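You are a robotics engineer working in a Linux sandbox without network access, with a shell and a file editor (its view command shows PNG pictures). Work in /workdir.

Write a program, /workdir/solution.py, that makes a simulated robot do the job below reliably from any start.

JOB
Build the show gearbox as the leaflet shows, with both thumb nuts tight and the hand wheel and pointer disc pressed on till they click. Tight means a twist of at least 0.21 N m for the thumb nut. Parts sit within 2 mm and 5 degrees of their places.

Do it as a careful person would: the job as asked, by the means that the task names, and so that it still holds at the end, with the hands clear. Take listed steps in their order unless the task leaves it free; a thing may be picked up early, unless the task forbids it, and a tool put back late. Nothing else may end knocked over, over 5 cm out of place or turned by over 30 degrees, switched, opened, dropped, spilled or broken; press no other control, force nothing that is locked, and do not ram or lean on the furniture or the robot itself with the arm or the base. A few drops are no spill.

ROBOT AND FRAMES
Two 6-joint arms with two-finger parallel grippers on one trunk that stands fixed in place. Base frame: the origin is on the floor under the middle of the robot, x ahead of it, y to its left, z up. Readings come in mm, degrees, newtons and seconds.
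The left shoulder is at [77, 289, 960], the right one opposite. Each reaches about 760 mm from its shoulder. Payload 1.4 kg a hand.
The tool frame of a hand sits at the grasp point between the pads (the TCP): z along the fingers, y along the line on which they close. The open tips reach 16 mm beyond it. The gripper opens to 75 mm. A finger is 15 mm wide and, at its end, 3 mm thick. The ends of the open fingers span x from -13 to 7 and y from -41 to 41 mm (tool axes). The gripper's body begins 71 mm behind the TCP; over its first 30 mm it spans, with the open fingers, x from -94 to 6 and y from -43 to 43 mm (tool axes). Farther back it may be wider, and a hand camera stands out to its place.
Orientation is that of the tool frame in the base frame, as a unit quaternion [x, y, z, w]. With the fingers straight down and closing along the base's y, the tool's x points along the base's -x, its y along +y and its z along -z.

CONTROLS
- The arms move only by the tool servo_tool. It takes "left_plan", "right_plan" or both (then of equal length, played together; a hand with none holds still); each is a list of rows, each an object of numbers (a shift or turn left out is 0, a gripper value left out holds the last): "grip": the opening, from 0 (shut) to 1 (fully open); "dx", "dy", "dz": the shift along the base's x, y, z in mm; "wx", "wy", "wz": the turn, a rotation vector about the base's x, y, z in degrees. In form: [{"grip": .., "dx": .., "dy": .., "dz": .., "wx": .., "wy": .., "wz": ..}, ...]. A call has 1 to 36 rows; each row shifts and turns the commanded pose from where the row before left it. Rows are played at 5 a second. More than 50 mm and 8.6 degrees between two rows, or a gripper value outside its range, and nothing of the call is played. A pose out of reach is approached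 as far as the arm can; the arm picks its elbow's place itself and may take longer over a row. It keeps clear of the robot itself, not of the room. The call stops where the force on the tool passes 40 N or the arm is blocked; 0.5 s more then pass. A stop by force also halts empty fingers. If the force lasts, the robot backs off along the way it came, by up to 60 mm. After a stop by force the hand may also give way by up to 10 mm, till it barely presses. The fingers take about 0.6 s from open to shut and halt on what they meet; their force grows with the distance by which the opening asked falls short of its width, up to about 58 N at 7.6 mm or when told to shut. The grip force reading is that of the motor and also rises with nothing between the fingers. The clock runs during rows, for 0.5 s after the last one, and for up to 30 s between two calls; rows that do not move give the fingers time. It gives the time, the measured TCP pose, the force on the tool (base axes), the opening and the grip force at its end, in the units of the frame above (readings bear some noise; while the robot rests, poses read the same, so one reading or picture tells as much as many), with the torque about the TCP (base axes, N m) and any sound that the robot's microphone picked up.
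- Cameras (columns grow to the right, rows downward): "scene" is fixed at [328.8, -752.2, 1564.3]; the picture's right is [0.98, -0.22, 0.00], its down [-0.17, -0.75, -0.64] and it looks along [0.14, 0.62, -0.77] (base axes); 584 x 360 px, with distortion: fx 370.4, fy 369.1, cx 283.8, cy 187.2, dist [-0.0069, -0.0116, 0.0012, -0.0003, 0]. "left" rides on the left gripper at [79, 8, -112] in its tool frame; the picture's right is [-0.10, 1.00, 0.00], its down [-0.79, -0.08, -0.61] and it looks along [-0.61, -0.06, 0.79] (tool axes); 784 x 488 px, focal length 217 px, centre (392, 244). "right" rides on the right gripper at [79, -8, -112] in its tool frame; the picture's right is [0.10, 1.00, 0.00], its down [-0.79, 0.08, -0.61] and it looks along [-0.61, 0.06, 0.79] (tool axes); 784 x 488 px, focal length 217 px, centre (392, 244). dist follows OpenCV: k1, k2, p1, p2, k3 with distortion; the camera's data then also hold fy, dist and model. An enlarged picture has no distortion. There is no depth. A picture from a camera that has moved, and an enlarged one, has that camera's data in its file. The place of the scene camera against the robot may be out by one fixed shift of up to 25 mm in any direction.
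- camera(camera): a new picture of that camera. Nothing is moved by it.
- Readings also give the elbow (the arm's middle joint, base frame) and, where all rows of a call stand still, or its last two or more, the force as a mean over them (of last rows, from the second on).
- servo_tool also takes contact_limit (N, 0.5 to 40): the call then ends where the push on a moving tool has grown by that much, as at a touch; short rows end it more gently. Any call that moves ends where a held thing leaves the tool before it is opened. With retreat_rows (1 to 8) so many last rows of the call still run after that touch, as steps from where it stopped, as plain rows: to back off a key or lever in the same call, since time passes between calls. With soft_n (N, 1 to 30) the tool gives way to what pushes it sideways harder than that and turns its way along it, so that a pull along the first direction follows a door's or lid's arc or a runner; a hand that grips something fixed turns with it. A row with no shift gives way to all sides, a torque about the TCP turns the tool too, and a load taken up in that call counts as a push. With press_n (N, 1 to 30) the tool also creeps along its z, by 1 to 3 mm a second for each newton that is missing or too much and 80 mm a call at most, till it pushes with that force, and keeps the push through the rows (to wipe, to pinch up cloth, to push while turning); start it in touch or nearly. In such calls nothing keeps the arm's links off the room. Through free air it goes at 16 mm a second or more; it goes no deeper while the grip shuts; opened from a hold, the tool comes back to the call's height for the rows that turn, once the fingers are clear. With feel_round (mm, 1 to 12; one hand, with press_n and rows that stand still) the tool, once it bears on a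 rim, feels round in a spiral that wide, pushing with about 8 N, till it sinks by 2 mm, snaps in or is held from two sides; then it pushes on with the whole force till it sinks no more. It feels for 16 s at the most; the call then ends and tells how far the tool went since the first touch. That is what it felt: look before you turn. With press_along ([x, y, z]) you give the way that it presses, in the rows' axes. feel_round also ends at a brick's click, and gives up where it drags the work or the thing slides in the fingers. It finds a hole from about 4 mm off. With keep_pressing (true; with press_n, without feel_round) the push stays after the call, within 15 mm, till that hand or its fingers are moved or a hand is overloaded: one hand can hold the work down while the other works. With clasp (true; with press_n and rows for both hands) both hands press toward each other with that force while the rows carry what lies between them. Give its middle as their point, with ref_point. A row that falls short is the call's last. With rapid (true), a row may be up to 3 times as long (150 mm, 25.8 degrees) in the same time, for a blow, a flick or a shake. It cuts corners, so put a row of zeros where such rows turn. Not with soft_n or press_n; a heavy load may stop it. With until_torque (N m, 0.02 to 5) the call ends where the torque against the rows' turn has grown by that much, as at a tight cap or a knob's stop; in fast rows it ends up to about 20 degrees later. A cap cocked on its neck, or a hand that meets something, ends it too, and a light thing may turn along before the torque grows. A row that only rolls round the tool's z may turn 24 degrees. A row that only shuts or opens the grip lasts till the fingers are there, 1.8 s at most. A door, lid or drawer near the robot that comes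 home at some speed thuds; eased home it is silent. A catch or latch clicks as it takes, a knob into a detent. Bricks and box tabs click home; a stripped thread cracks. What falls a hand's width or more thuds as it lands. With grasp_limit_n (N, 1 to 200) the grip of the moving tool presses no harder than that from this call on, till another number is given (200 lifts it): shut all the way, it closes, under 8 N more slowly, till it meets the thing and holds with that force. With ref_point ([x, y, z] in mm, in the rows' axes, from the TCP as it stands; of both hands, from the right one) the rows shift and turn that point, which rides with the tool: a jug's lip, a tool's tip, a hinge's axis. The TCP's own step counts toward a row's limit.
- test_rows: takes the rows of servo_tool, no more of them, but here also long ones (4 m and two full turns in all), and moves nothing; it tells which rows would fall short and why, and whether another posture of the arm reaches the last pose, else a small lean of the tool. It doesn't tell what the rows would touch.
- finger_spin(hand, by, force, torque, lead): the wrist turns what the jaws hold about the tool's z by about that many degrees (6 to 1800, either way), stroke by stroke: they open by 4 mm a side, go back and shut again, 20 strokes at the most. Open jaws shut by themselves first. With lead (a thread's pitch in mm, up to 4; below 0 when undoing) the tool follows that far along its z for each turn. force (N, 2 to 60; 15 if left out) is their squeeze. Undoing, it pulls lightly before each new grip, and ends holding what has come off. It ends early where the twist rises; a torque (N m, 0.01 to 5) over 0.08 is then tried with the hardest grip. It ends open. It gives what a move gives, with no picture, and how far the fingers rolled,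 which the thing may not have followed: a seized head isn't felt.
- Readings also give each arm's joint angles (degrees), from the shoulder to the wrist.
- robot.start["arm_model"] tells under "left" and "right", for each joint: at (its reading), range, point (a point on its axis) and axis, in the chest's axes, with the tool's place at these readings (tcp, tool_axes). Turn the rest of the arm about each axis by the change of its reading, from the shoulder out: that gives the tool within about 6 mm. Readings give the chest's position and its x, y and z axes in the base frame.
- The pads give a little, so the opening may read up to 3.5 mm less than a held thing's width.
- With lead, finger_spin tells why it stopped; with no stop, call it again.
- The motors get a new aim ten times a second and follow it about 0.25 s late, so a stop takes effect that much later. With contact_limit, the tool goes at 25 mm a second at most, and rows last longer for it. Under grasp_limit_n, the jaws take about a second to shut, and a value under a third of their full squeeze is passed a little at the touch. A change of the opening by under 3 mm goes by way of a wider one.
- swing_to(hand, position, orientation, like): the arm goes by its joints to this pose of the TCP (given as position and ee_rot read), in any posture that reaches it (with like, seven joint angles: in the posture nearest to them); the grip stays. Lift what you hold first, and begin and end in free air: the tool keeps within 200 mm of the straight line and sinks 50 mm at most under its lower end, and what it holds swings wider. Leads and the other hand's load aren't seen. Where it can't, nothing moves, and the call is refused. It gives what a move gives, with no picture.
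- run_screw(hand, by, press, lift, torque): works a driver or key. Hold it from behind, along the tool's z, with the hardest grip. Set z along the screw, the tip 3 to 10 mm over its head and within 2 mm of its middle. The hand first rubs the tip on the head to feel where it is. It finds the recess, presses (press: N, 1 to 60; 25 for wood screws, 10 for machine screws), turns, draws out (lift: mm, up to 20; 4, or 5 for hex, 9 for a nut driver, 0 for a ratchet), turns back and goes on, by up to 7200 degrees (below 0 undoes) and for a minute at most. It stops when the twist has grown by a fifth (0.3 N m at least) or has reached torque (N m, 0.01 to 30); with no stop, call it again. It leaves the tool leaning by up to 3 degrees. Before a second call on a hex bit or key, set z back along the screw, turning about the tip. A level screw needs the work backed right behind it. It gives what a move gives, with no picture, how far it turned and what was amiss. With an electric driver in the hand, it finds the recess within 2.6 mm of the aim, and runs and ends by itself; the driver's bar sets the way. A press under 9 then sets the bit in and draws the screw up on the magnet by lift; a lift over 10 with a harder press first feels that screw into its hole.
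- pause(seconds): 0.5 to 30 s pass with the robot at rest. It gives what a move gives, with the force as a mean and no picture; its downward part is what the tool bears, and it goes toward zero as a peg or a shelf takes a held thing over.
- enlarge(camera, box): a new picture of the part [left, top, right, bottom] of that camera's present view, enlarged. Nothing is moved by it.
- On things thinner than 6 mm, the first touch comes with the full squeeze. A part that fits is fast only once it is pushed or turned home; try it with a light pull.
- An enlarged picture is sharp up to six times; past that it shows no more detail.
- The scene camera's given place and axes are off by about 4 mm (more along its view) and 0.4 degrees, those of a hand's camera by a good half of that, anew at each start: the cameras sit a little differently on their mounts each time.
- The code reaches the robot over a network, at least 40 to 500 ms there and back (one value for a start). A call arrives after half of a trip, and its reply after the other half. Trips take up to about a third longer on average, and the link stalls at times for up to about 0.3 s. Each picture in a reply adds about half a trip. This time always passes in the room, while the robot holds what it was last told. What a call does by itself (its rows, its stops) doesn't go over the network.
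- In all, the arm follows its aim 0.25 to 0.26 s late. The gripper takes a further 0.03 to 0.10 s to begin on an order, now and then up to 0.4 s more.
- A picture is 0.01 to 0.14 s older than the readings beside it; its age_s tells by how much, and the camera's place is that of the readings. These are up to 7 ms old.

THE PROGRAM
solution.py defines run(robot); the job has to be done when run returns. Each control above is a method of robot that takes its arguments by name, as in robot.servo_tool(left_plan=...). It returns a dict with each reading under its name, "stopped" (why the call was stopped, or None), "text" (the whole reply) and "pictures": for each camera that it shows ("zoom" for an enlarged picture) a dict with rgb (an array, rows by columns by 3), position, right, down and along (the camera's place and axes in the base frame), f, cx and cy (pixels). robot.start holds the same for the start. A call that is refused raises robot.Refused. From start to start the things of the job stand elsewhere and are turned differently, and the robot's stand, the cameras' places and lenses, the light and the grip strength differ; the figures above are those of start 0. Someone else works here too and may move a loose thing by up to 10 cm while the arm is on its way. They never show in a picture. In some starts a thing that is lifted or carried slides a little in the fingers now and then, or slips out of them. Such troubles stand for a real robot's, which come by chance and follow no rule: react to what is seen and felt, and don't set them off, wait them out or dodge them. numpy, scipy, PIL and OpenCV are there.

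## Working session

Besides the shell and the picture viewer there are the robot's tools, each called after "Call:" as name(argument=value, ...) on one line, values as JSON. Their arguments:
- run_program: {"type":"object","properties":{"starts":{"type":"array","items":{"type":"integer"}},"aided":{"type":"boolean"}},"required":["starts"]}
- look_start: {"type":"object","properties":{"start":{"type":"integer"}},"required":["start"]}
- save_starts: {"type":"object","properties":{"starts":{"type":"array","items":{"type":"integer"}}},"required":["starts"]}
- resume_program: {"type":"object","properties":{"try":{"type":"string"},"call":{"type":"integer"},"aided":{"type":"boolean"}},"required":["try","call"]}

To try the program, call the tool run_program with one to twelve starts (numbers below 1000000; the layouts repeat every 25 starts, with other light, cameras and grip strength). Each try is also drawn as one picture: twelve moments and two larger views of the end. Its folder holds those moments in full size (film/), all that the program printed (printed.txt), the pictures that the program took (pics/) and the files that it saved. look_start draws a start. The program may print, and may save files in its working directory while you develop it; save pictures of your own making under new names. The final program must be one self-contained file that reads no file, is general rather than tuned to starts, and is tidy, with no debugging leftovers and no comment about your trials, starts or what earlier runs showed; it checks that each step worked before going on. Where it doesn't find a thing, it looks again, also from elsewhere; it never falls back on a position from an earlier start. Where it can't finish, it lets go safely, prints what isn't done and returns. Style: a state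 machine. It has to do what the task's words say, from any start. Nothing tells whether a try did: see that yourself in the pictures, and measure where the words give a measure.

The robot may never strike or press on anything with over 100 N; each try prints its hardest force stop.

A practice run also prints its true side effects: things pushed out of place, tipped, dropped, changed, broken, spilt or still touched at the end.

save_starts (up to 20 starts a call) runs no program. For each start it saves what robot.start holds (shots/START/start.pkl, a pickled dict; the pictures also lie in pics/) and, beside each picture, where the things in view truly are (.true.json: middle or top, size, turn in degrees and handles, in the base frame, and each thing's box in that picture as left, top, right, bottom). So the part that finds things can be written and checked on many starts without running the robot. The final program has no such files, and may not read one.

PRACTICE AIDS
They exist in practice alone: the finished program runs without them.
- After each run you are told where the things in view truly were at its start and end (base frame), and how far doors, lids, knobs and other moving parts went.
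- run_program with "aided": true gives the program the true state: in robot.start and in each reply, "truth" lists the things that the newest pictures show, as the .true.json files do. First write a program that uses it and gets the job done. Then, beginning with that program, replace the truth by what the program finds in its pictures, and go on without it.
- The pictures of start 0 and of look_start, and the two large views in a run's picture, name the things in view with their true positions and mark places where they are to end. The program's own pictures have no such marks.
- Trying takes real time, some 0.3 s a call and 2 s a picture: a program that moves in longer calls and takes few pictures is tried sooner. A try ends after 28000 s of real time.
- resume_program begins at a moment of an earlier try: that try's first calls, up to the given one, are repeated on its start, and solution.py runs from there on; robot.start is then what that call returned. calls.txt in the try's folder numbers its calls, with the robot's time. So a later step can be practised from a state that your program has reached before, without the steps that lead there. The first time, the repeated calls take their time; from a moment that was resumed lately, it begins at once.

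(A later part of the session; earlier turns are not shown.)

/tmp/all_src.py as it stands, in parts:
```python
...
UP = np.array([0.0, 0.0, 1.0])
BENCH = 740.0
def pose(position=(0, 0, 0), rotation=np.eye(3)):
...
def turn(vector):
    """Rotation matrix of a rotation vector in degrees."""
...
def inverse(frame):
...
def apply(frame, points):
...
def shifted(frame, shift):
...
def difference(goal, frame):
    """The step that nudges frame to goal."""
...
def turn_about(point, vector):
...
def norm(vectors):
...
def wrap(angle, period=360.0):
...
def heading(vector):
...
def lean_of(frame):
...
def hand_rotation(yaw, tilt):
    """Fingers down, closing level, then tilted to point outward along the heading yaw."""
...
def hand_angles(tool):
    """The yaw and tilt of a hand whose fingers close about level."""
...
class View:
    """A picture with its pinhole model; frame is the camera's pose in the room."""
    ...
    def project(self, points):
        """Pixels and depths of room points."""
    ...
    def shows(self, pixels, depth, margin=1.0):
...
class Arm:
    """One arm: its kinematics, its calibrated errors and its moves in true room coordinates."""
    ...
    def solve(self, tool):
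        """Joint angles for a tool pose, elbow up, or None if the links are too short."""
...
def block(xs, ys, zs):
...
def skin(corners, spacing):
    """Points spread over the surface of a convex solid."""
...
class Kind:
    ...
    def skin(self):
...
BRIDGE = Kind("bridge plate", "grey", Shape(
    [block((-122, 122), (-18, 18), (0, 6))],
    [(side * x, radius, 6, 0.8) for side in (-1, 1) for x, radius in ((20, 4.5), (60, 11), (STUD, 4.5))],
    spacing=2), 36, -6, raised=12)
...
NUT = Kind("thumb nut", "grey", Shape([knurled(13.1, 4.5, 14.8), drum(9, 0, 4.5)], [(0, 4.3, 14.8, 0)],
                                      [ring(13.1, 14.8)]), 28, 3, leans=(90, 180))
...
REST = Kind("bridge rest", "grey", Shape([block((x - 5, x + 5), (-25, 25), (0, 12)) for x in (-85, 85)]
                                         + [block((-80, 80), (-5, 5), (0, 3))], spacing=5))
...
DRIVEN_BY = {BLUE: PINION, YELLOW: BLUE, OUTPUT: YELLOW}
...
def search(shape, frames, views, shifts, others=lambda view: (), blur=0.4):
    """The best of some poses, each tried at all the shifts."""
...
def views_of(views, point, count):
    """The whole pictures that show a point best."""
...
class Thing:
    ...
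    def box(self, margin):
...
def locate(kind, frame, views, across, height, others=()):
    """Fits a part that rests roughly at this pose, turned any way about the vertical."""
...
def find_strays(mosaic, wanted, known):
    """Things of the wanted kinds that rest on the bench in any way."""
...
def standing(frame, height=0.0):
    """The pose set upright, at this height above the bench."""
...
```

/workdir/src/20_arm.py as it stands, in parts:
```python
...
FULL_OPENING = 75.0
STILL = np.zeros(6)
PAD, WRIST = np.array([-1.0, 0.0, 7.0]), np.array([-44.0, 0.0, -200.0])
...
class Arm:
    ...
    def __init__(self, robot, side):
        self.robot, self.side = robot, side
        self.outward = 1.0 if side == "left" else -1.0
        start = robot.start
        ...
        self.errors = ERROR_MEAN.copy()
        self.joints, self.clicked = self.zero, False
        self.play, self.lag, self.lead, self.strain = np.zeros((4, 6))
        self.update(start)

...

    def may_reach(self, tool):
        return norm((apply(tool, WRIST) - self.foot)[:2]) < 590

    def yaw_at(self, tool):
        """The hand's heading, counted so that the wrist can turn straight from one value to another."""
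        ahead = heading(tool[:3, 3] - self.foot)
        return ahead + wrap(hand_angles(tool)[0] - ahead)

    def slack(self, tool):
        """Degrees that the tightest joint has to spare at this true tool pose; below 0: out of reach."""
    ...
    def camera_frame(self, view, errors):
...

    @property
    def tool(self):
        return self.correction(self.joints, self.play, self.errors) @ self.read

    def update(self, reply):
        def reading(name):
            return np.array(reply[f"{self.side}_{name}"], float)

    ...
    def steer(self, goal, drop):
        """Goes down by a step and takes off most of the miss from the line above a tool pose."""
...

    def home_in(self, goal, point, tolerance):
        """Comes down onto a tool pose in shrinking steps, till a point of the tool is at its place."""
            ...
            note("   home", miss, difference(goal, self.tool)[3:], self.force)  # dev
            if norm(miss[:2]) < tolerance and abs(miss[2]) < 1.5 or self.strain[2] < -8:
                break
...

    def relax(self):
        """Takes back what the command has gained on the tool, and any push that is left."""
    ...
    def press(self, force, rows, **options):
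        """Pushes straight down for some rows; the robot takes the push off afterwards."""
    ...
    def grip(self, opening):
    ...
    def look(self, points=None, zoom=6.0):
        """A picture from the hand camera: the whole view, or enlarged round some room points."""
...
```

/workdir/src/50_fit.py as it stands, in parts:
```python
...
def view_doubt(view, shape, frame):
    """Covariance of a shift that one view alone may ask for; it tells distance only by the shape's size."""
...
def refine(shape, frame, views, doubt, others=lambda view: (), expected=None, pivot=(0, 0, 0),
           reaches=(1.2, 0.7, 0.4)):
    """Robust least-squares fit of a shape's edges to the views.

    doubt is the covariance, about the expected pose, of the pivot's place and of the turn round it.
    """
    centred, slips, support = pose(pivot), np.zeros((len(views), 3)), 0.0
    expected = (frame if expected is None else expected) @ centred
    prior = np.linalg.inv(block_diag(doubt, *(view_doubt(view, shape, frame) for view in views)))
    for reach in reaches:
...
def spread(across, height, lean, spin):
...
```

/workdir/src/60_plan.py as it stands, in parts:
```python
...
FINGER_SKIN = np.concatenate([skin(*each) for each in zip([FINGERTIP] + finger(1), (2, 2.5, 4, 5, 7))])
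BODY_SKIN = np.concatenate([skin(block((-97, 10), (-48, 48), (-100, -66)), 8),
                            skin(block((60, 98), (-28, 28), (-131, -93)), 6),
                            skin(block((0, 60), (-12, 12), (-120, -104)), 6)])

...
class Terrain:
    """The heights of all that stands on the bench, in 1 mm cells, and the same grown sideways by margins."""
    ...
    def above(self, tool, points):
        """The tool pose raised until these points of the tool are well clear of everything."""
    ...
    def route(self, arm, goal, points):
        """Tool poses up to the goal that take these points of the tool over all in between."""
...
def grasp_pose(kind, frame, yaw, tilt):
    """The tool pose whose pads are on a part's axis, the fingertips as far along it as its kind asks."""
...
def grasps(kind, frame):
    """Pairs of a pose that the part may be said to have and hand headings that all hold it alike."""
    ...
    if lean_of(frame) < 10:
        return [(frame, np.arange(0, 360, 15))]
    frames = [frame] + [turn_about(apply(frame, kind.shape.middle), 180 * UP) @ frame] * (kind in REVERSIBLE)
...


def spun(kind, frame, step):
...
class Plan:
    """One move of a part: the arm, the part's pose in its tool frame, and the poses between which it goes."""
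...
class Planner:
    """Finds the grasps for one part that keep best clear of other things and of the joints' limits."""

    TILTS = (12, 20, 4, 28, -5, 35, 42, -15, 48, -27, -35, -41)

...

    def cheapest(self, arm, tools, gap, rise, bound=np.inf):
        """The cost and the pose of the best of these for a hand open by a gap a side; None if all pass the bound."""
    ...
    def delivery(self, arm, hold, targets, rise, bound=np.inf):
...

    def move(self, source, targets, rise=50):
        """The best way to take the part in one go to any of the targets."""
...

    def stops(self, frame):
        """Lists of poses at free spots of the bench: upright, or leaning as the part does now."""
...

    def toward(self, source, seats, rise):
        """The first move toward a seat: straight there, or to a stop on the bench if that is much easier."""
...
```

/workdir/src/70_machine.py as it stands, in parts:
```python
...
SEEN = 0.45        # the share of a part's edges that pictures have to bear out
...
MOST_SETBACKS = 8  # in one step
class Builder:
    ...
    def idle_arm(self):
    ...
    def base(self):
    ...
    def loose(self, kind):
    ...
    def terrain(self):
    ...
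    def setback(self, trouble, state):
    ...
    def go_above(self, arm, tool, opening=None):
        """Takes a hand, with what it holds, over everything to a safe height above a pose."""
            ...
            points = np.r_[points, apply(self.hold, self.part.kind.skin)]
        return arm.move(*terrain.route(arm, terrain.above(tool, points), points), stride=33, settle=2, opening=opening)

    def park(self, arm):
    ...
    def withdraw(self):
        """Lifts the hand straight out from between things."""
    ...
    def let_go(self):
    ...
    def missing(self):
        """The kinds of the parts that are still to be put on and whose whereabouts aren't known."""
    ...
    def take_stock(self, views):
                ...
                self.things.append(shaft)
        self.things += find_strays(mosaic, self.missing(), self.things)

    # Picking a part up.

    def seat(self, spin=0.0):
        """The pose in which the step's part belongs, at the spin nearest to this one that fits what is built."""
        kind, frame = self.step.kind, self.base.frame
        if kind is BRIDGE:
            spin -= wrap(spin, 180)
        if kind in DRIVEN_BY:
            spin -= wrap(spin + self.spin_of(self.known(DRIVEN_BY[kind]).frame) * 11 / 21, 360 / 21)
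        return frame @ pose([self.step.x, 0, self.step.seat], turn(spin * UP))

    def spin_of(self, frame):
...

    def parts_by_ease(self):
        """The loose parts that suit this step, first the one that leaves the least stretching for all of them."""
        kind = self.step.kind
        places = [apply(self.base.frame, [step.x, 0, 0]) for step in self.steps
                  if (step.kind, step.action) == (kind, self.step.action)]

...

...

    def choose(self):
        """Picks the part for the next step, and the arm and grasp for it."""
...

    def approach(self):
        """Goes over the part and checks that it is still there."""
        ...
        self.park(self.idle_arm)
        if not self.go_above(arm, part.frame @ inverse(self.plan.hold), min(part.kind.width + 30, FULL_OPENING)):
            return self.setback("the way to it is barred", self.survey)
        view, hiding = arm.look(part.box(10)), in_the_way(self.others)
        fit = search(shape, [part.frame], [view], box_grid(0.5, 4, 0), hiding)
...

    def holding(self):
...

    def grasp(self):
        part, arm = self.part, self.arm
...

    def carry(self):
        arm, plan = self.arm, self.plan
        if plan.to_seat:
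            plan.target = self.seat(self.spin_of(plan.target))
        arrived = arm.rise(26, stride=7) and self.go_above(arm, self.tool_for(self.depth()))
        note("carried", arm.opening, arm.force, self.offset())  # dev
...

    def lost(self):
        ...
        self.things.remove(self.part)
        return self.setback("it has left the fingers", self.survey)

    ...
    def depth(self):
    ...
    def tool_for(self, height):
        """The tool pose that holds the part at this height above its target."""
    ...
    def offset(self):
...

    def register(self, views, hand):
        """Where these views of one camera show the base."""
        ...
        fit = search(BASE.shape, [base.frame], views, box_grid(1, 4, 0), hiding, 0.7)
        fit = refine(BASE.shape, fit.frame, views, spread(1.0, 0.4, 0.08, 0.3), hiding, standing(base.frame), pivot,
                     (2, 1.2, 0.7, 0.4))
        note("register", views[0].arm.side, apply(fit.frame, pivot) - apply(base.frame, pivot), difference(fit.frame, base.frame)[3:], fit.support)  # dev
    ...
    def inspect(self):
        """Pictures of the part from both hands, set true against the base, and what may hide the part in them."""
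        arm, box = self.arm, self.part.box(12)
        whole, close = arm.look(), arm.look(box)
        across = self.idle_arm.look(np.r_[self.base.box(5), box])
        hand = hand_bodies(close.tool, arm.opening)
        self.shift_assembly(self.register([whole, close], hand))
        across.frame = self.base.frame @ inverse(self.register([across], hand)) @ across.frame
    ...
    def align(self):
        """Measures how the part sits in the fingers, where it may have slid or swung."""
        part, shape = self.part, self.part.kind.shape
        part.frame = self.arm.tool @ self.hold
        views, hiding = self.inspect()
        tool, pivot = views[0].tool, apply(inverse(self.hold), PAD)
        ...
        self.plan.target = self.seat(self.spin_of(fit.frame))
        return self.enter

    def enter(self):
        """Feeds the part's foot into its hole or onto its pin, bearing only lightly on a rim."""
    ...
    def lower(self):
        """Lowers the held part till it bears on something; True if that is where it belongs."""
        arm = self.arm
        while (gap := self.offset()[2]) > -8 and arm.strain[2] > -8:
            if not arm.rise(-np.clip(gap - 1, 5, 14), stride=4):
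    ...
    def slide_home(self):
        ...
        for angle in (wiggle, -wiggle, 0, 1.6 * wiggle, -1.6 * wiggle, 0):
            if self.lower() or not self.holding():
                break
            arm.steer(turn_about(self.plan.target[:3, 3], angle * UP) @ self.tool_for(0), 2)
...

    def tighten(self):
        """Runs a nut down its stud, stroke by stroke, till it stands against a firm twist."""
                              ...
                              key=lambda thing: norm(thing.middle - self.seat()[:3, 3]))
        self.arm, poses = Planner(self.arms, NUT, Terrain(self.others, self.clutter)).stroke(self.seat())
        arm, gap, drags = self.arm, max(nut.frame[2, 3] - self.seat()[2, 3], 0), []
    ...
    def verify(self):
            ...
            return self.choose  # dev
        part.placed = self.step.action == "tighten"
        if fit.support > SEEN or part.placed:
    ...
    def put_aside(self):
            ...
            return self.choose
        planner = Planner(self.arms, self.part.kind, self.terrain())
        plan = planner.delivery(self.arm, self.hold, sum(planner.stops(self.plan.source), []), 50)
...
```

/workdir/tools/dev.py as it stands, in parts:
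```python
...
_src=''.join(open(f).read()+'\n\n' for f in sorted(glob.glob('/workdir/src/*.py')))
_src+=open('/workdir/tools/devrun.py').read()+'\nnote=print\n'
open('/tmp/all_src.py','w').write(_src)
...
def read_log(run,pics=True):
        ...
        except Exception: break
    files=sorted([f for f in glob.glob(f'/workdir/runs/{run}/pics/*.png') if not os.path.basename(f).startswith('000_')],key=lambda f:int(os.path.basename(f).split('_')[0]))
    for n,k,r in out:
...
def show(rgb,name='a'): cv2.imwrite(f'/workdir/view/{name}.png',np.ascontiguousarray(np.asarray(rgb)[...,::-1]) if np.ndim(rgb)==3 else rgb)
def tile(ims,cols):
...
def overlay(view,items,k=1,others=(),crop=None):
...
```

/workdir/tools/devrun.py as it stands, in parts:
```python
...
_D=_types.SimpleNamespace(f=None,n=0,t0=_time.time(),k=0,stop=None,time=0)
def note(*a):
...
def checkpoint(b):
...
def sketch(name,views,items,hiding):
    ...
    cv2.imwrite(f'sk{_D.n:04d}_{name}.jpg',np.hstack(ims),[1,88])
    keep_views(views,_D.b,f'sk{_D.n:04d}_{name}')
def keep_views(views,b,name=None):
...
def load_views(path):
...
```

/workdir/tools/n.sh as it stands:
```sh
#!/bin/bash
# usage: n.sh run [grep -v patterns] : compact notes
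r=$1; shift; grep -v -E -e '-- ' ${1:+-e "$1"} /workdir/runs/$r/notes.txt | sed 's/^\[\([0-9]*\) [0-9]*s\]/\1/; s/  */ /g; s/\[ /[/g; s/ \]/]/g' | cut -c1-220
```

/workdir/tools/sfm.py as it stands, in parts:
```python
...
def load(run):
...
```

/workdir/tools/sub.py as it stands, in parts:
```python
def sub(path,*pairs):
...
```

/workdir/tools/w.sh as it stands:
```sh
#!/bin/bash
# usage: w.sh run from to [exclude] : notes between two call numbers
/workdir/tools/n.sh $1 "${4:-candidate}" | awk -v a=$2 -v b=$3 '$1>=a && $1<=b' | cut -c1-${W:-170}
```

```bash
cd /workdir && cat > /tmp/b.py <<'E'
exec(open('/workdir/tools/dev.py').read())
out=pickle.load(open('/workdir/runs/020_start3/probe.pkl','rb'))
print(out[68][4][:900]); print(out[-1][4][:500])
arm=Arm(types.SimpleNamespace(start=pickle.load(open('/workdir/shots/0/start.pkl','rb'))),'right')
for az,dy,tilt,z,t in out:
    m=re.search(r'\(row (\d+): ([^;)]*)',t)
    if not m: print(az,dy,tilt,z,t[:100]); continue
    k=int(m[1]); R=540+5*(k-1) if az=='far' else 400-8*(k-2); a=20 if az=='far' else az
    g=pose([*(arm.foot+R*turn(a*UP)[:,0])[:2],z],hand_rotation(a+dy,tilt)); j=arm.solve(g); c=apply(g,[79,-8,-112])
    if z==752 and dy in(0,60) or az==0 and dy==0: print(az,dy,tilt,z,R,m[2][-28:],c.round(),round(norm((c-arm.foot)[:2])),None if j is None else j.round()[1:4])
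E
OMP_NUM_THREADS=1 python /tmp/b.py
```

```text
right hand would fall short: row 22, 23, 24, 25, 26, 27, 28, 29, 30, 31, 32, 33, 34, 35, 36 (row 22: the arm would meet the robot's body; short by 3.0 mm and 0.0 degrees; no clear posture reaches the last pose from here; it does with the tool turned by [0.0, 30.0, 0.0] degrees about the base axes)
right hand would fall short: row 34, 35, 36 (row 34: the arm is stretched; short by 7.0 mm and 0.0 degrees; no clear posture reaches the last pose from here; it does with the tool turned by [10.0, -28.0, 0.0] degrees about the base axes)
-55 0 -15 752 408 ts end (1 is at the shoulder [ 260. -600.  881.] 361 [72. 48. 75.]
-55 0 4 752 256  would meet the robot's body [ 151. -443.  858.] 170 [ 26. 132.  19.]
-55 0 20 752 296  would meet the robot's body [ 159. -455.  830.] 184 [ 22. 139.  -1.]
-55 0 35 752 312  would meet the robot's body [ 158. -455.  798.] 183 [ 21. 150. -26.]
-55 60 -15 752 176  would meet the robot's body [ 115. -456.  881.] 165 [ 25. 142.  24.]
-55 60 4 752 200  would meet the robot's body [  89. -479.  858.] 182 [ 15. 149.  13.]
-55 60 20 752 232  would meet the robot's body [  82. -508.  830.] 209 [ 15. 149.   7.]
-55 60 35 752 232  would meet the robot's body [  65. -509.  798.] 209 [ 15. 154.   0.]
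-25 0 -15 752 408 ts end (1 is at the shoulder [ 384. -460.  881.] 361 [72. 48. 75.]
-25 0 4 752 216  would meet the robot's body [ 174. -362.  858.] 130 [ 20. 142.  14.]
-25 0 20 752 256  would meet the robot's body [ 187. -368.  830.] 144 [ 16. 149.  -5.]
-25 0 35 752 272  would meet the robot's body [ 186. -368.  798.] 143 [ 16. 160. -31.]
-25 60 -15 752 144  would meet the robot's body [ 156. -395.  881.] 135 [ 22. 149.  21.]
-25 60 4 752 192  would meet the robot's body [ 168. -437.  858.] 175 [ 14. 151.  13.]
-25 60 20 752 184  would meet the robot's body [ 139. -449.  830.] 169 [  7. 160.   4.]
-25 60 35 752 184  would meet the robot's body [ 126. -458.  798.] 171 [  8. 164.  -0.]
0 0 -15 752 408 ts end (1 is at the shoulder [ 421. -308.  881.] 361 [72. 48. 75.]
0 0 -15 800 408 ts end (1 is at the shoulder [ 421. -308.  929.] 361 [67. 46. 82.]
0 0 4 752 200  would meet the robot's body [ 173. -308.  858.] 114 [ 17. 146.  13.]
0 0 4 800 152  would meet the robot's body [ 125. -308.  906.] 66 [ -4. 153.  26.]
0 0 20 752 240  would meet the robot's body [ 187. -308.  830.] 128 [ 14. 153.  -6.]
0 0 20 800 176  would meet the robot's body [ 123. -308.  878.] 64 [-15. 162.  12.]
0 0 35 752 256  would meet the robot's body [ 187. -308.  798.] 127 [ 14. 164. -33.]
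0 0 35 800 256  would meet the robot's body [ 187. -308.  846.] 127 [ -4. 161. -12.]
0 60 -15 752 144  would meet the robot's body [ 187. -345.  881.] 135 [ 22. 149.  21.]
0 60 4 752 160  would meet the robot's body [ 184. -379.  858.] 147 [  9. 158.  10.]
0 60 20 752 168  would meet the robot's body [ 179. -401.  830.] 156 [  4. 164.   3.]
0 60 35 752 176  would meet the robot's body [ 178. -416.  798.] 166 [  7. 165.   0.]
30 0 -15 752 408 ts end (1 is at the shoulder [ 376. -127.  881.] 361 [72. 48. 75.]
30 0 4 752 216  would meet the robot's body [ 176. -242.  858.] 130 [ 20. 142.  14.]
30 0 20 752 248  would meet the robot's body [ 181. -239.  830.] 136 [ 15. 151.  -6.]
30 0 35 752 264  would meet the robot's body [ 181. -239.  798.] 135 [ 15. 162. -32.]
30 60 -15 752 184  would meet the robot's body [ 227. -255.  881.] 173 [ 26. 140.  25.]
30 60 4 752 184  would meet the robot's body [ 227. -295.  858.] 167 [ 13. 152.  12.]
30 60 20 752 184  would meet the robot's body [ 227. -321.  830.] 169 [  7. 160.   4.]
30 60 35 752 184  would meet the robot's body [ 227. -337.  798.] 171 [  8. 164.  -0.]
60 0 -15 752 408 arm would meet the other arm [247.   8. 881.] 361 [72. 48. 75.]
60 0 4 752 408 arm would meet the other arm [228. -26. 858.] 321 [50. 86. 40.]
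60 0 20 752 400 arm would meet the other arm [211. -55. 830.] 288 [ 37. 111.  12.]
60 0 35 752 360  would meet the robot's body [ 182. -104.  798.] 231 [ 27. 139. -20.]
60 60 -15 752 408 arm would meet the other arm [295.  16. 881.] 394 [59. 73. 57.]
60 60 4 752 408 arm would meet the other arm [314. -18. 858.] 380 [48. 91. 39.]
60 60 20 752 408 arm would meet the other arm [327. -40. 830.] 373 [ 41. 102.  27.]
60 60 35 752 352  would meet the robot's body [ 307. -103.  798.] 316 [ 31. 126.   9.]
far 0 20 752 580 the arm is stretched [ 502. -148.  830.] 468 None
far 0 35 752 645 the arm is stretched [ 548. -131.  798.] 516 None
far 0 45 752 680 the arm is stretched [ 575. -121.  775.] 545 None
far 0 52 752 705 the arm is stretched [ 597. -113.  759.] 568 None
```

```bash
cd /workdir
ls runs/019_start0/pics | sed -n '70,76p'; cat runs/019_start0/pics/$(ls runs/019_start0/pics | grep json | sed -n 40p); echo; for x in "019_start0 long" "019_start9 bush" "018_start2 thumb"; do set -- $x; grep found runs/$1/notes.txt | grep -o "$2[^;]*;" | tr '\n' ' '; echo; grep -B3 "not where" runs/$1/notes.txt | grep plan | cut -c1-80; done; for s in 0 1 3 4 5; do tools/n.sh 019_start$s | sed -n '/plan hand wheel/,/press/p' | grep enter; done
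```

```text
075_zoom.png
080_zoom.json
080_zoom.png
089_left.json
089_left.png
090_zoom.json
090_zoom.png
{"position": [385.8, 15.4, 908.6], "right": [0.8104, 0.5857, -0.0104], "down": [0.3217, -0.4302, 0.8435], "along": [0.4896, -0.6869, -0.5371], "f": 216.8, "cx": 392.0, "cy": 244.0, "age_s": 0.031}
long spacer [396.  72. 753.] 1.22; long spacer [337.  43. 753.] 1.19; 
[214 599s] plan long spacer [395.93  72.26 752.73] right [45. 12.] [15.74 12.06]
bush [ 276. -207.  747.] 1.30; bush [ 637. -260.  746.] 1.21; bush [ 257. -137.  747.] 1.28; 
[480 1146s] plan bush [ 275.88 -207.09  746.76] right [30. 12.] [14.17 11.96] 2.
thumb nut [382. -59. 748.] 1.22; thumb nut [573.  30. 747.] 1.21; thumb nut [382. -59. 748.] 1.22; thumb nut [614.  79. 747.] 1.14; 
[496 2145s] plan thumb nut [573.28  30.26 747.08] left [-30.  28.] [-28.53  27.8
696 enter [-0.45 0.11 0.07] [1.5 0.2 0.4] [0.64 -0.29 -1.4]
697 enter [-0.17 0.59 -4.8] [0.5 -0.9 0.5] [0.49 -0.38 -1.59]
595 enter [0.46 -0. -3.17] [4.7 1.3 -0.5] [-0.51 -0.11 0.27]
705 enter [1.01 -0.31 1.01] [2.2 1.5 0.1] [-0.72 0.1 -2.08]
706 enter [0.51 0.36 -1.7] [0.3 0.2 1.] [-0.73 -0.31 -4.39]
707 enter [-0.31 0.31 -7.48] [0.9 -0.3 0.5] [-0.17 -0.4 -3.22]
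626 enter [0.35 1.33 -2.75] [3.3 1.1 0.4] [-0.32 -1.18 -0.69]
577 enter [0.72 0.29 -1.7] [-0.3 0. 0.1] [-0.74 -0.27 -1.31]
578 enter [0.62 -0.09 -6.75] [1.9 1.1 1.] [-1.02 -0.35 -1.29]
```

```bash
cd /workdir && cat > /tmp/b.py <<'E'
exec(open('/workdir/tools/dev.py').read())
rows=[]
for run,p,upto in (('019_start0',[396,72,753],216),('019_start9',[276,-207,747],482),('018_start2',[573,30,747],499)):
    calls=open(f'/workdir/runs/{run}/calls.txt').read().splitlines()
    n=sum('camera' in c or 'enlarge' in c for c in calls[:upto])
    fs=sorted([f for f in glob.glob(f'/workdir/runs/{run}/pics/*.png') if '/000_' not in f],key=lambda f:int(os.path.basename(f).split('_')[0]))[:n]
    ims=[]
    for k,f in list(enumerate(fs))[::-1]:
        j=json.load(open(f[:-3]+'json')); j['rgb']=cv2.imread(f)[...,::-1]; v=View(j); px,d=v.project(np.array(p))
        if v.shows(px,d,10):
            r=int(60*v.focal/d); I=cv2.resize(cv2.getRectSubPix(v.rgb,(2*r,2*r),tuple(px)),(180,180))[::-1,::-1].copy()
            cv2.putText(I,str(k+1-n),(3,14),0,.5,(255,255,0)); ims.append(I)
            if len(ims)==7: break
    rows+=ims[::-1]
show(tile(rows,7))
E
OMP_NUM_THREADS=1 python /tmp/b.py
```

```text
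(no output)
```

View /workdir/view/a.png

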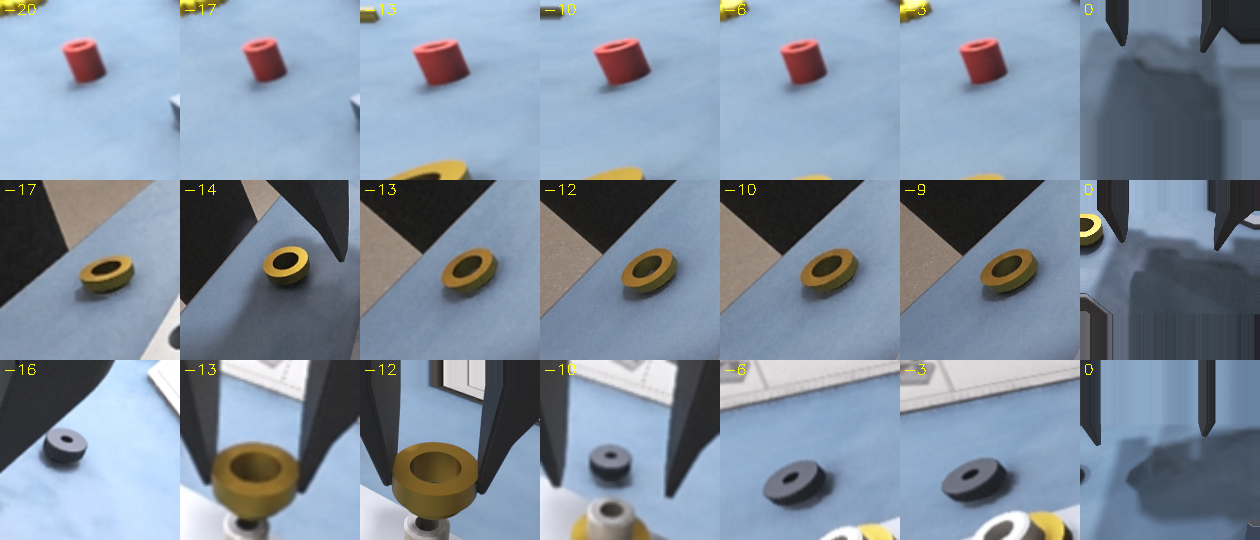

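```bash
cd /workdir && cat > /tmp/e.py <<'E'
exec(open('/workdir/tools/sub.py').read())
sub('src/50_fit.py',
('''           reaches=(1.2, 0.7, 0.4)):''','''           reaches=(1.2, 0.7, 0.4), discord=1.0):'''),
('''    doubt is the covariance, about the expected pose, of the pivot's place and of the turn round it.
''','''    doubt is the covariance, about the expected pose, of the pivot's place and of the turn round it;
    discord scales how far the views may disagree.
'''),
('*(view_doubt(view, shape, frame) for view in views)','*(discord ** 2 * view_doubt(view, shape, frame) for view in views)'))
sub('src/20_arm.py',
('''        self.joints, self.clicked = self.zero, False
''','''        self.joints, self.clicked, self.barred = self.zero, False, []
'''),
(('    def may_reach(','    def yaw_at'),'''    def may_reach(self, tool):
        """A quick test of a pose: not too far, the camera clear of the robot's body, and not failed before."""
        wrist, tip, camera = apply(tool, [WRIST, PAD, self.read_mount[:3, 3]]) - self.foot
        by_trunk = camera[0] < 145 and camera[1] * self.outward < 210 and camera[2] < -30
        by_shoulder = norm(tip[:2]) < 210 and abs(wrap(heading(camera) - heading(tip))) > 15
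        return (norm(wrist[:2]) < 590 and not by_trunk and not by_shoulder
                and all(norm(difference(tool, other)) > 5 for other in self.barred))

'''),
('''    def home_in(self, goal''','''    @property
    def bearing(self):
        """Whether the tool has come down on something since its strain was last set to zero."""
        return self.strain[2] < (-7 if self.force[2] > 3 else -13)

    def home_in(self, goal'''),
('abs(miss[2]) < 1.5 or self.strain[2] < -8:','abs(miss[2]) < 1.5 or self.bearing:'))
sub('src/60_plan.py',
('''                            skin(block((60, 98), (-28, 28), (-131, -93)), 6),
''','''                            skin(apply(CAMERA, block((-15, 15), (-25, 25), (-15, 15))), 5),
'''),
('''BODY_SKIN =''','''CAMERA = pose([79, 0, -112], turn([0, -38, 0]))
BODY_SKIN ='''),
('np.arange(0, 360, 15))]','np.arange(0, 360, 10))]'),
('(12, 20, 4, 28, -5, 35, 42, -15, 48, -27, -35, -41)','(12, 20, 4, 28, -5, 34, 39, -15, 44, 48, 52, -27, -35, -41)'),
(('    def move(self, source','    def stops('),'''    def pickings(self, source):
        """For each way to hold the part: the arm, the part's pose and the tool poses that give that hold."""
        for tilt, arm, (frame, yaws) in itertools.product(self.TILTS, self.arms, grasps(self.kind, source)):
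            yield arm, frame, [grasp_pose(self.kind, frame, yaw, tilt) for yaw in yaws]

    def can_pick(self, source, bound):
        return any(self.cheapest(arm, tools, 6, 50, bound)[0] < bound for arm, _, tools in self.pickings(source))

    def move(self, source, targets, rise=50):
        """The best way to take the part in one go to any of the targets."""
        best = Plan()
        for arm, frame, tools in self.pickings(source):
            cost, tool = self.cheapest(arm, tools, 6, 50, best.cost)
            if tool is not None:
                plan = self.delivery(arm, inverse(tool) @ frame, targets, rise, best.cost - cost)
                best = min(best, replace(plan, cost=cost + plan.cost, source=frame))
        return best

'''))
sub('src/70_machine.py',
('''        return arm.move(*terrain.route(arm, terrain.above(tool, points), points), stride=33, settle=2, opening=opening)
''','''        route = terrain.route(arm, terrain.above(tool, points), points)
        if opening is not None and route[0][2, 3] > arm.tool[2, 3] + 8:
            arm.move(route[0], stride=15)
        return arm.move(*route, stride=33, settle=2, opening=opening)
'''),
('''        self.things += find_strays(mosaic, self.missing(), self.things)
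''','''        self.things += find_strays(mosaic, self.missing(), self.things)
        for bridge, rest in zip(self.loose(BRIDGE), self.loose(REST)):
            if bridge.frame[2, 3] > BENCH + BRIDGE.raised / 2:
                rest.frame = standing(bridge.frame)
        if self.step.kind in self.missing():
            seat, half = self.seat(), (self.step.entry - self.step.seat) / 2
            fit = locate(self.step.kind, shifted(seat, half * UP), views_of(views, seat[:3, 3], 8), 1, half, self.things)
            note("on its axis", difference(fit.frame, seat), fit.support)  # dev
            if fit.support > SEEN and self.on_axis(fit.frame):
                self.things.append(Thing(self.step.kind, fit.frame))
'''),
('''    def parts_by_ease(self):
        """The loose parts that suit this step, first the one that leaves the least stretching for all of them."""
        kind = self.step.kind
''','''    def on_axis(self, frame):
        """Whether a part at this pose is already on the step's pin or in its hole."""
        x, y, z = apply(inverse(self.base.frame), frame[:3, 3])
        return np.hypot(x - self.step.x, y) < 3 and self.step.seat - 3 < z < self.step.entry and lean_of(frame) < 10

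    def parts_by_ease(self):
        """The loose parts that suit this step, first the one that leaves the least stretching for all of them."""
        kind = self.step.kind
        if begun := [part for part in self.loose(kind) if self.on_axis(part.frame)]:
            return begun
'''),
(('    def choose(self):','    def approach('),'''    def early_fetches(self):
        """Far parts that the gearbox would cut off by the time of their turn, with plans to bring them nearer."""
        for kind, k in {step.kind: k for k, step in enumerate(self.steps) if step.action != "tighten"}.items():
            built = [Thing(step.kind, self.base.frame @ pose([step.x, 0, step.seat])) for step in self.steps[:k]]
            used_up = {step.kind for step in self.steps[:k]}
            left = [thing for thing in self.things if thing.placed or thing.kind not in used_up | {kind}]
            for part in self.loose(kind):
                if k and min(norm((part.middle - arm.foot)[:2]) for arm in self.arms) > 550:
                    later = Planner(self.arms, kind, Terrain(built + left, self.clutter))
                    if not later.can_pick(part.frame, 16):
                        stops = (stops for stops in later.stops(part.frame) if later.can_pick(stops[0], 2))
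                        plan = self.planner(part).move(part.frame, sum(itertools.islice(stops, 6), []))
                        yield replace(plan, to_seat=False), part

    def planner(self, part):
        return Planner(self.arms, part.kind, Terrain([thing for thing in self.things if thing is not part], self.clutter))

    def best_plan(self):
        for plan, part in self.early_fetches():
            if plan.cost < 20:
                return plan, part
        step, best = self.step, (Plan(), None)
        seats = spun(step.kind, self.seat(), 180 if step.kind is BRIDGE else 15)
        for part in self.parts_by_ease():
            if best[0].cost > 10:
                plan = self.planner(part).toward(part.frame, [part.frame] if self.on_axis(part.frame) else seats,
                                                 step.entry - step.seat + 25)
                best = (plan, part) if plan < best[0] else best
        return best

    def choose(self):
        """Picks the part to move next, and the arm and grasp for it."""
        checkpoint(self)  # dev
        if not self.steps or self.setbacks > MOST_SETBACKS:
            return self.finish
        if self.step.action == "tighten":
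            return self.tighten
        if not self.loose(self.step.kind):
            return self.setback("not found", self.survey)
        self.plan, self.part = self.best_plan()
        if not self.part:
            return self.setback("no grasp reaches it", self.survey)
        self.arm, self.part.frame = self.plan.arm, self.plan.source
        note("plan", self.part.kind.name, self.part.middle, self.arm.side, *(np.array(hand_angles(f @ inverse(self.plan.hold))) for f in (self.plan.source, self.plan.target)), self.plan.cost, "" if self.plan.to_seat else ("RELAY", self.plan.target[:3, 3], lean_of(self.plan.target)))  # dev
        return self.approach

'''),
('''        if not self.go_above(arm, part.frame @ inverse(self.plan.hold), min(part.kind.width + 30, FULL_OPENING)):
            return self.setback("the way to it is barred", self.survey)
''','''        if not self.go_above(arm, part.frame @ inverse(self.plan.hold), min(part.kind.width + 30, FULL_OPENING)):
            return self.give_up_grasp()
'''),
(('    def grasp(self):','    def carry('),'''    def give_up_grasp(self):
        self.arm.barred.append(self.part.frame @ inverse(self.plan.hold))
        self.arm.relax()
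        self.withdraw()
        return self.setback("the hand doesn't get there", self.choose if self.setbacks % 2 == 0 else self.survey)

    def grasp(self):
        part, arm = self.part, self.arm
        arm.grip(part.kind.width + 12)
        if not arm.home_in(part.frame @ inverse(self.plan.hold), PAD, 1.2):
            return self.give_up_grasp()
        hold, before = inverse(arm.tool) @ part.frame, arm.tool
        arm.grip(0)
        note("grasp", arm.opening, arm.reply[arm.side + "_grasp_force"], arm.force, difference(inverse(arm.tool) @ part.frame, hold))  # dev
        if not self.holding():
            return self.lost
        hold = inverse(arm.tool) @ part.frame
        self.hold = shifted(hold, [0, -apply(hold, part.kind.tips * UP)[1], 0])
        if self.plan.to_seat:
            self.plan.target = self.seat(self.spin_of(self.plan.target))
        return self.insert if self.plan.to_seat and self.on_axis(part.frame) else self.carry

'''),
('''        hold, before = inverse(arm.tool) @ part.frame, arm.tool
''','''        hold = inverse(arm.tool) @ part.frame  # dev
'''),
('''        arm, plan = self.arm, self.plan
        if plan.to_seat:
            plan.target = self.seat(self.spin_of(plan.target))
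''','''        arm = self.arm
'''),
('"it has left the fingers"','"it isn\'t in the fingers"'),
('''spread(1.0, 0.4, 0.08, 0.3), hiding, standing(base.frame), pivot,
                     (2, 1.2, 0.7, 0.4))''','''spread(1.3, 0.6, 0.12, 0.3), hiding, standing(base.frame), pivot,
                     (2, 1.2, 0.7, 0.4), discord=0.01)'''),
('        return self.enter\n','        return self.insert\n'),
(('    def enter(self):','    def tighten('),'''    def lower(self, line):
        """Lowers the held part toward a tool pose till it bears on something; gives its height then."""
        arm = self.arm
        arm.strain = STILL
        while (height := self.offset()[2]) > -8 and not arm.bearing and self.holding():
            if not arm.steer(line, 5.5 if height > self.depth() - 3 else np.clip(height - 6, 5, 14)):
                break
            note("down", self.offset(), arm.force, arm.strain[:3])  # dev
        note("lowered", self.offset()[2], self.depth())  # dev
        return self.offset()[2]

    def insert(self):
        """Feeds the part onto its pin or into its hole; where it catches, it is lifted, centred and tried again."""
        arm, target = self.arm, self.plan.target
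        height, home = min(self.depth(), self.offset()[2]), 4 if self.step.action == "press on" else 2
        for attempt, angle in enumerate((0, 0, 4, -4, 8)):
            line = turn_about(target[:3, 3], angle * UP * (self.part.kind in DRIVEN_BY)) @ self.tool_for(height + 3.5)
            if height >= home:
                arm.home_in(line, self.hold[:3, 3], 0.9)
            height = self.lower(line)
            if height >= home and attempt in (2, 4) and self.holding():
                arm.relax()
                arm.press(8, 3, feel_round=3)
                note("felt", self.offset(), arm.force)  # dev
                height = self.lower(arm.tool)
            if height < home or not self.holding():
                return self.press_on if self.step.action == "press on" and self.holding() else self.release
            arm.relax()
        if height < self.depth() - 5 and self.setbacks % 2 == 0:
            return self.release
        self.withdraw()
        return self.setback("it doesn't go in", self.align)

    def press_on(self):
        """Presses the part onto its sleeve, harder and harder, till it clicks."""
        arm = self.arm
        arm.clicked = False
        for force in (12, 20, 30):
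            arm.press(force, 15)
            note("press", force, self.offset(), arm.force, lean_of(arm.tool @ self.hold))  # dev
            if arm.clicked:
                break
        self.fastened = True
        return self.release

    def release(self):
        self.part.frame = self.arm.tool @ self.hold
        self.let_go()
        return self.verify

'''),
(('        part, shape = self.part, self.part.kind.shape\n        part.placed = True','        part.placed = self.step.action'),'''        part, shape, seat = self.part, self.part.kind.shape, self.seat()
        part.placed, part.frame = True, seat @ pose(rotation=turn(self.spin_of(inverse(seat) @ self.base.frame @ part.frame) * UP))
        views, hiding = self.inspect()
        heights = np.arange(0, self.step.entry - self.step.seat, 0.5)[:, None] * UP
        fit = search(shape, [part.frame], views, heights, hiding)
        fit = refine(shape, fit.frame, views, spread(0.6, 1, 0.7, 4), hiding, reaches=(1.6, 1.2, 0.7, 0.4))
        gap = fit.frame[2, 3] - part.frame[2, 3]
        note("verify", difference(fit.frame, part.frame), fit.support)  # dev
        sketch("verify", views, [(shape, fit.frame)], hiding)  # dev
        part.frame = fit.frame
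        if fit.support > SEEN and gap < 1.8 and (self.fastened or self.step.action == "fit"):
            self.steps, self.setbacks, self.fastened = self.steps[1:], 0, False
            return self.choose
'''),
('''        part, shape, seat = self.part, self.part.kind.shape, self.seat()
        part.placed, part.frame = True, seat @ pose(rotation=turn(self.spin_of(inverse(seat) @ self.base.frame @ part.frame) * UP))
''','''        part, shape = self.part, self.part.kind.shape
        part.placed, part.frame = True, self.place(self.step, self.spin_of(part.frame))
'''),
('''    def seat(self, spin=0.0):''','''    def place(self, step, spin=0.0):
        return self.base.frame @ pose([step.x, 0, step.seat], turn(spin * UP))

    def seat(self, spin=0.0):'''),
('kind, frame = self.step.kind, self.base.frame','kind = self.step.kind'),
('        return frame @ pose([self.step.x, 0, self.step.seat], turn(spin * UP))','        return self.place(self.step, spin)'),
('Thing(step.kind, self.base.frame @ pose([step.x, 0, step.seat]))','Thing(step.kind, self.place(step))'),
('''        self.lower()
        if not self.holding():''','''        self.lower(arm.tool)
        if not self.holding():'''),
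('        planner = Planner(self.arms, self.part.kind, self.terrain())','        planner = self.planner(self.part)'),
('Planner(self.arms, NUT, Terrain(self.others, self.clutter)).stroke','self.planner(nut).stroke'),
('''        whole, close = arm.look(), arm.look(box)
        across = self.idle_arm.look(np.r_[self.base.box(5), box])
''','''        whole, close = arm.look(), arm.look(box)
        across = self.idle_arm.look(np.r_[self.base.box(5), box])
        keep_views([whole, close, across], self, f"in{_D.n:04d}")  # dev
'''))
sub('tools/devrun.py',("    keep_views(views,_D.b,f'sk{_D.n:04d}_{name}')","    if name=='hover': keep_views(views,_D.b,f'sk{_D.n:04d}_{name}')"))
E
python /tmp/e.py && cat > tools/replay.py <<'E'
"""replay align/verify offline: replay.py glob"""
exec(open('/workdir/tools/dev.py').read())
keep_views=lambda *a:None
def sketch(name,views,items,hiding): 
    global last; last=(views,items,hiding)
L=[]; note=lambda *a:L.append(a)
for f in sorted(sum((glob.glob('/workdir/runs/'+g) for g in sys.argv[1:]),[])):
    vs,b=load_views(f); L.clear()
    if len(vs)==2:
        vs[1].frame=vs[1].arm.camera_frame(vs[1],vs[1].arm.errors); vs=[vs[0]]+vs
    Arm.look=lambda s,*a,**k: vs.pop(0)
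    (b.align if b.hold is not None else b.verify)()
    print(f[-25:-4].split('start')[-1],b.part.kind.name[:6],*(re.sub(' +',' ',' '.join(str(round(x,2) if isinstance(x,float) else x) for x in (l[2:3]+l[4:] if l[0]=='register' else l[1:])))+' |' for l in L))
show(np.hstack([overlay(v,last[1],1,last[2](v)) for v in last[0]]))
E
OMP_NUM_THREADS=1 python tools/replay.py '019_start5/sk0148*pkl' '019_start5/sk01[78]*_[vh][ea]*pkl' 019_start5/sk0{216,245,306,370,437,502,543,610}*pkl 019_start6/sk0{366,392,512,572}*pkl 019_start4/sk0{206,242,259,379}*pkl 019_start7/sk0{140,153,499}*pkl 019_start0/sk0362*pkl 019_start8/sk05{32,86}*pkl 019_start10/sk0{072,629}*pkl
```

```text
0/sk0362_verify blue d [ 0.03 -0.04 0.06] 0.78 | [ 0.59 1.68 -1.32] 0.69 | [ 0.22 0.12 0.37 -0.13 0.02 -0.16] 0.69 |
10/sk0072_hand shaft [-0.1 0.04 0.11] 0.9 | [-0.38 -2.27 -0.53] 0.73 | [-0.15 -0.08 1.93 0.05 0.19 -0.26] 0.98 slid [-0.35 0.06 2.21 0.05 0.18 -1.08] 0.98 |
10/sk0629_hand bush [ 0.59 -0.12 -0.21] 0.71 | [-1.12 1.61 -0.91] 0.68 | [-1.53 -0.43 -2.56 -0.42 0.07 0.14] 0.94 slid [-1.61 -0.46 -2.59 -0.46 0.05 0.35] 0.93 |
4/sk0206_hand short  [-0.02 0.08 0.03] 0.9 | [-0.03 1.8 -1.49] 0.77 | [-0.03 -0.01 -0.12 -0.08 0.52 -0.09] 0.63 slid [-0.03 -0. -0.19 -0.22 1.07 -0.31] 0.63 |
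4/sk0242_hand long s [-0.25 -0.09 0.45] 0.88 | [ 0.07 2.49 -2.3 ] 0.74 | [-0.21 -0.13 -0.14 -0.2 0.2 0.04] 0.89 slid [-0.29 -0.17 -0.12 -0.36 0.32 0.08] 0.89 |
4/sk0259_verify long s [ 0.29 -0.02 0. ] 0.86 | [-0.32 1.67 -1.55] 0.73 | [ 0.21 0.01 0.14 -0.01 0.1 0.01] 0.97 |
4/sk0379_hand short  [-0.04 -0.16 0.05] 0.99 | [-0.26 2.66 -1.68] 0.74 | [-0.77 -0.45 -0.8 -0.38 0.45 -0.01] 0.88 slid [-1.04 -0.63 -0.68 -0.75 0.85 0.07] 0.89 |
5/sk0148_verify shaft [ 0.26 0.05 -0.12] 0.76 | [ 0.26 2.22 -1.81] 0.77 | [ 0.2 0. -0.1 -0.1 0.07 -0.06] 0.89 |
5/sk0176_verify shaft [0.17 0.02 0.03] 0.82 | [-0.08 2.46 -2.32] 0.77 | [ 0.14 0.07 -0.16 -0.05 0.06 0.22] 0.91 |
5/sk0188_hand short  [ 0.1 0.07 -0. ] 0.87 | [-0.2 2.37 -2.62] 0.75 | [ 1.21 0.33 1.9 -0.34 0.47 -0.02] 0.69 slid [ 1.34 0.33 1.78 -0.82 1.07 0. ] 0.7 |
5/sk0216_hand long s [-0.14 0.18 0.21] 0.92 | [ 0.32 -1.3 0.1 ] 0.68 | [0.19 0.07 0.19 0.09 0.04 0.17] 0.86 slid [0.21 0.05 0.16 0.35 0.65 0.39] 0.93 |
5/sk0245_hand input  [ 0.37 0.13 -0.45] 0.83 | [-0.68 2.67 -2.1 ] 0.71 | [ 1.38 0.48 0.23 -0.03 -0.17 0.08] 0.86 slid [ 1.63 0.59 -0.01 -0.05 -0.15 0.06] 0.86 |
5/sk0306_hand yellow [ 0.24 0.04 -0.13] 0.87 | [-0.84 2.74 -2.03] 0.68 | [-0.48 0.04 0.92 0.37 0.22 0.03] 0.77 slid [-0.78 -0.07 1.12 0.41 0.22 0.04] 0.78 |
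5/sk0370_verify output [-0.01 -0.02 0.03] 0.74 | [-0.66 2.57 -2.45] 0.67 | [-0.37 -0.18 -0.49 0.04 0.08 0.02] 0.76 |
5/sk0437_hand bridge [-0. 0.08 0.07] 1.0 | [-1.09 1.16 -2.54] 0.7 | [0.19 0.86 0.06 0.36 0.37 0.06] 0.83 slid [0.19 0.95 0.01 0.36 0.39 0.06] 0.82 |
5/sk0502_verify bush [ 0.23 -0.04 0.02] 0.75 | [-1. 2.02 -2.44] 0.7 | [-0.5 0.03 -0.56 0.06 0.06 0.16] 0.87 |
5/sk0543_hand thumb  [ 0.55 -0. 0.05] 0.86 | [-1.28 1.62 -2.05] 0.66 | [ 1. -0.06 0.71 0.07 -0.88 -0.06] 0.76 slid [ 1.36 -0.07 0.49 -0.06 -1.41 0.05] 0.79 |
5/sk0610_verify pointe [ 0.09 -0.06 0.08] 0.7 | [-0.75 1.92 -2.43] 0.7 | [ 0.23 -0.42 -0.9 0.74 0.17 0.5 ] 0.92 |
6/sk0366_verify short  [ 0.31 0.16 -0.17] 0.98 | [ 0.31 3.51 -0.97] 0.66 | [ 0.57 -0.46 0.82 -0.28 0.09 -0.29] 0.91 |
6/sk0392_verify output [-0.01 -0.06 0.22] 0.89 | [ 1.23 2.71 -1.36] 0.71 | [ 0.53 0.34 0.2 -0.04 -0.12 -0.03] 0.77 |
bush: not home yet
6/sk0512_verify bush [0.13 0.13 0.14] 0.82 | [-0.1 1.55 -1.36] 0.67 | [-0.26 0.28 7.07 1.06 -1.61 -0.6 ] 0.49 | bush not home yet |
bush: not home yet
6/sk0572_verify bush [-4.18 0.68 -1.3 ] 0.6 | [3.99 2.39 0.52] 0.69 | [ 1.06 -1.17 4.81 0.39 -0.73 -0.08] 0.47 | bush not home yet |
7/sk0140_verify shaft [-0.03 -0.08 0.02] 0.83 | [0.99 0.28 0.12] 0.79 | [ 0.03 0.07 -0.22 -0.06 -0.04 -0.18] 0.97 |
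7/sk0153_hand shaft [-0.05 0.18 0.14] 0.81 | [-0.14 -1.12 -0.12] 0.78 | [-0.78 0.61 -1.87 0.43 0.48 -0.04] 0.95 slid [-0.76 0.59 -1.97 0.47 0.51 0.01] 0.95 |
bush: not home yet
7/sk0499_verify bush [-0.02 -0.03 -0.01] 0.75 | [-0.44 0.66 -0.32] 0.68 | [ 0.37 0.11 7.75 0.37 -0.31 0.3 ] 0.54 | bush not home yet |
8/sk0532_hand thumb  [ 0.21 -0.09 -0.33] 0.87 | [ 0.06 -2.14 0.6 ] 0.68 | [ 0.47 -0.31 1.85 -0.11 -0.36 0.06] 0.86 slid [ 0.43 -0.28 1.93 -0.12 -0.39 0.12] 0.86 |
8/sk0586_hand hand w [-0.09 0.09 -0.16] 0.81 | [ 0.25 0.71 -0.4 ] 0.75 | [-0.12 0.06 -1.67 0.34 -0.18 -0.52] 0.9 slid [-0.02 0.21 -1.83 0.36 -0.21 -0.66] 0.89 |
```

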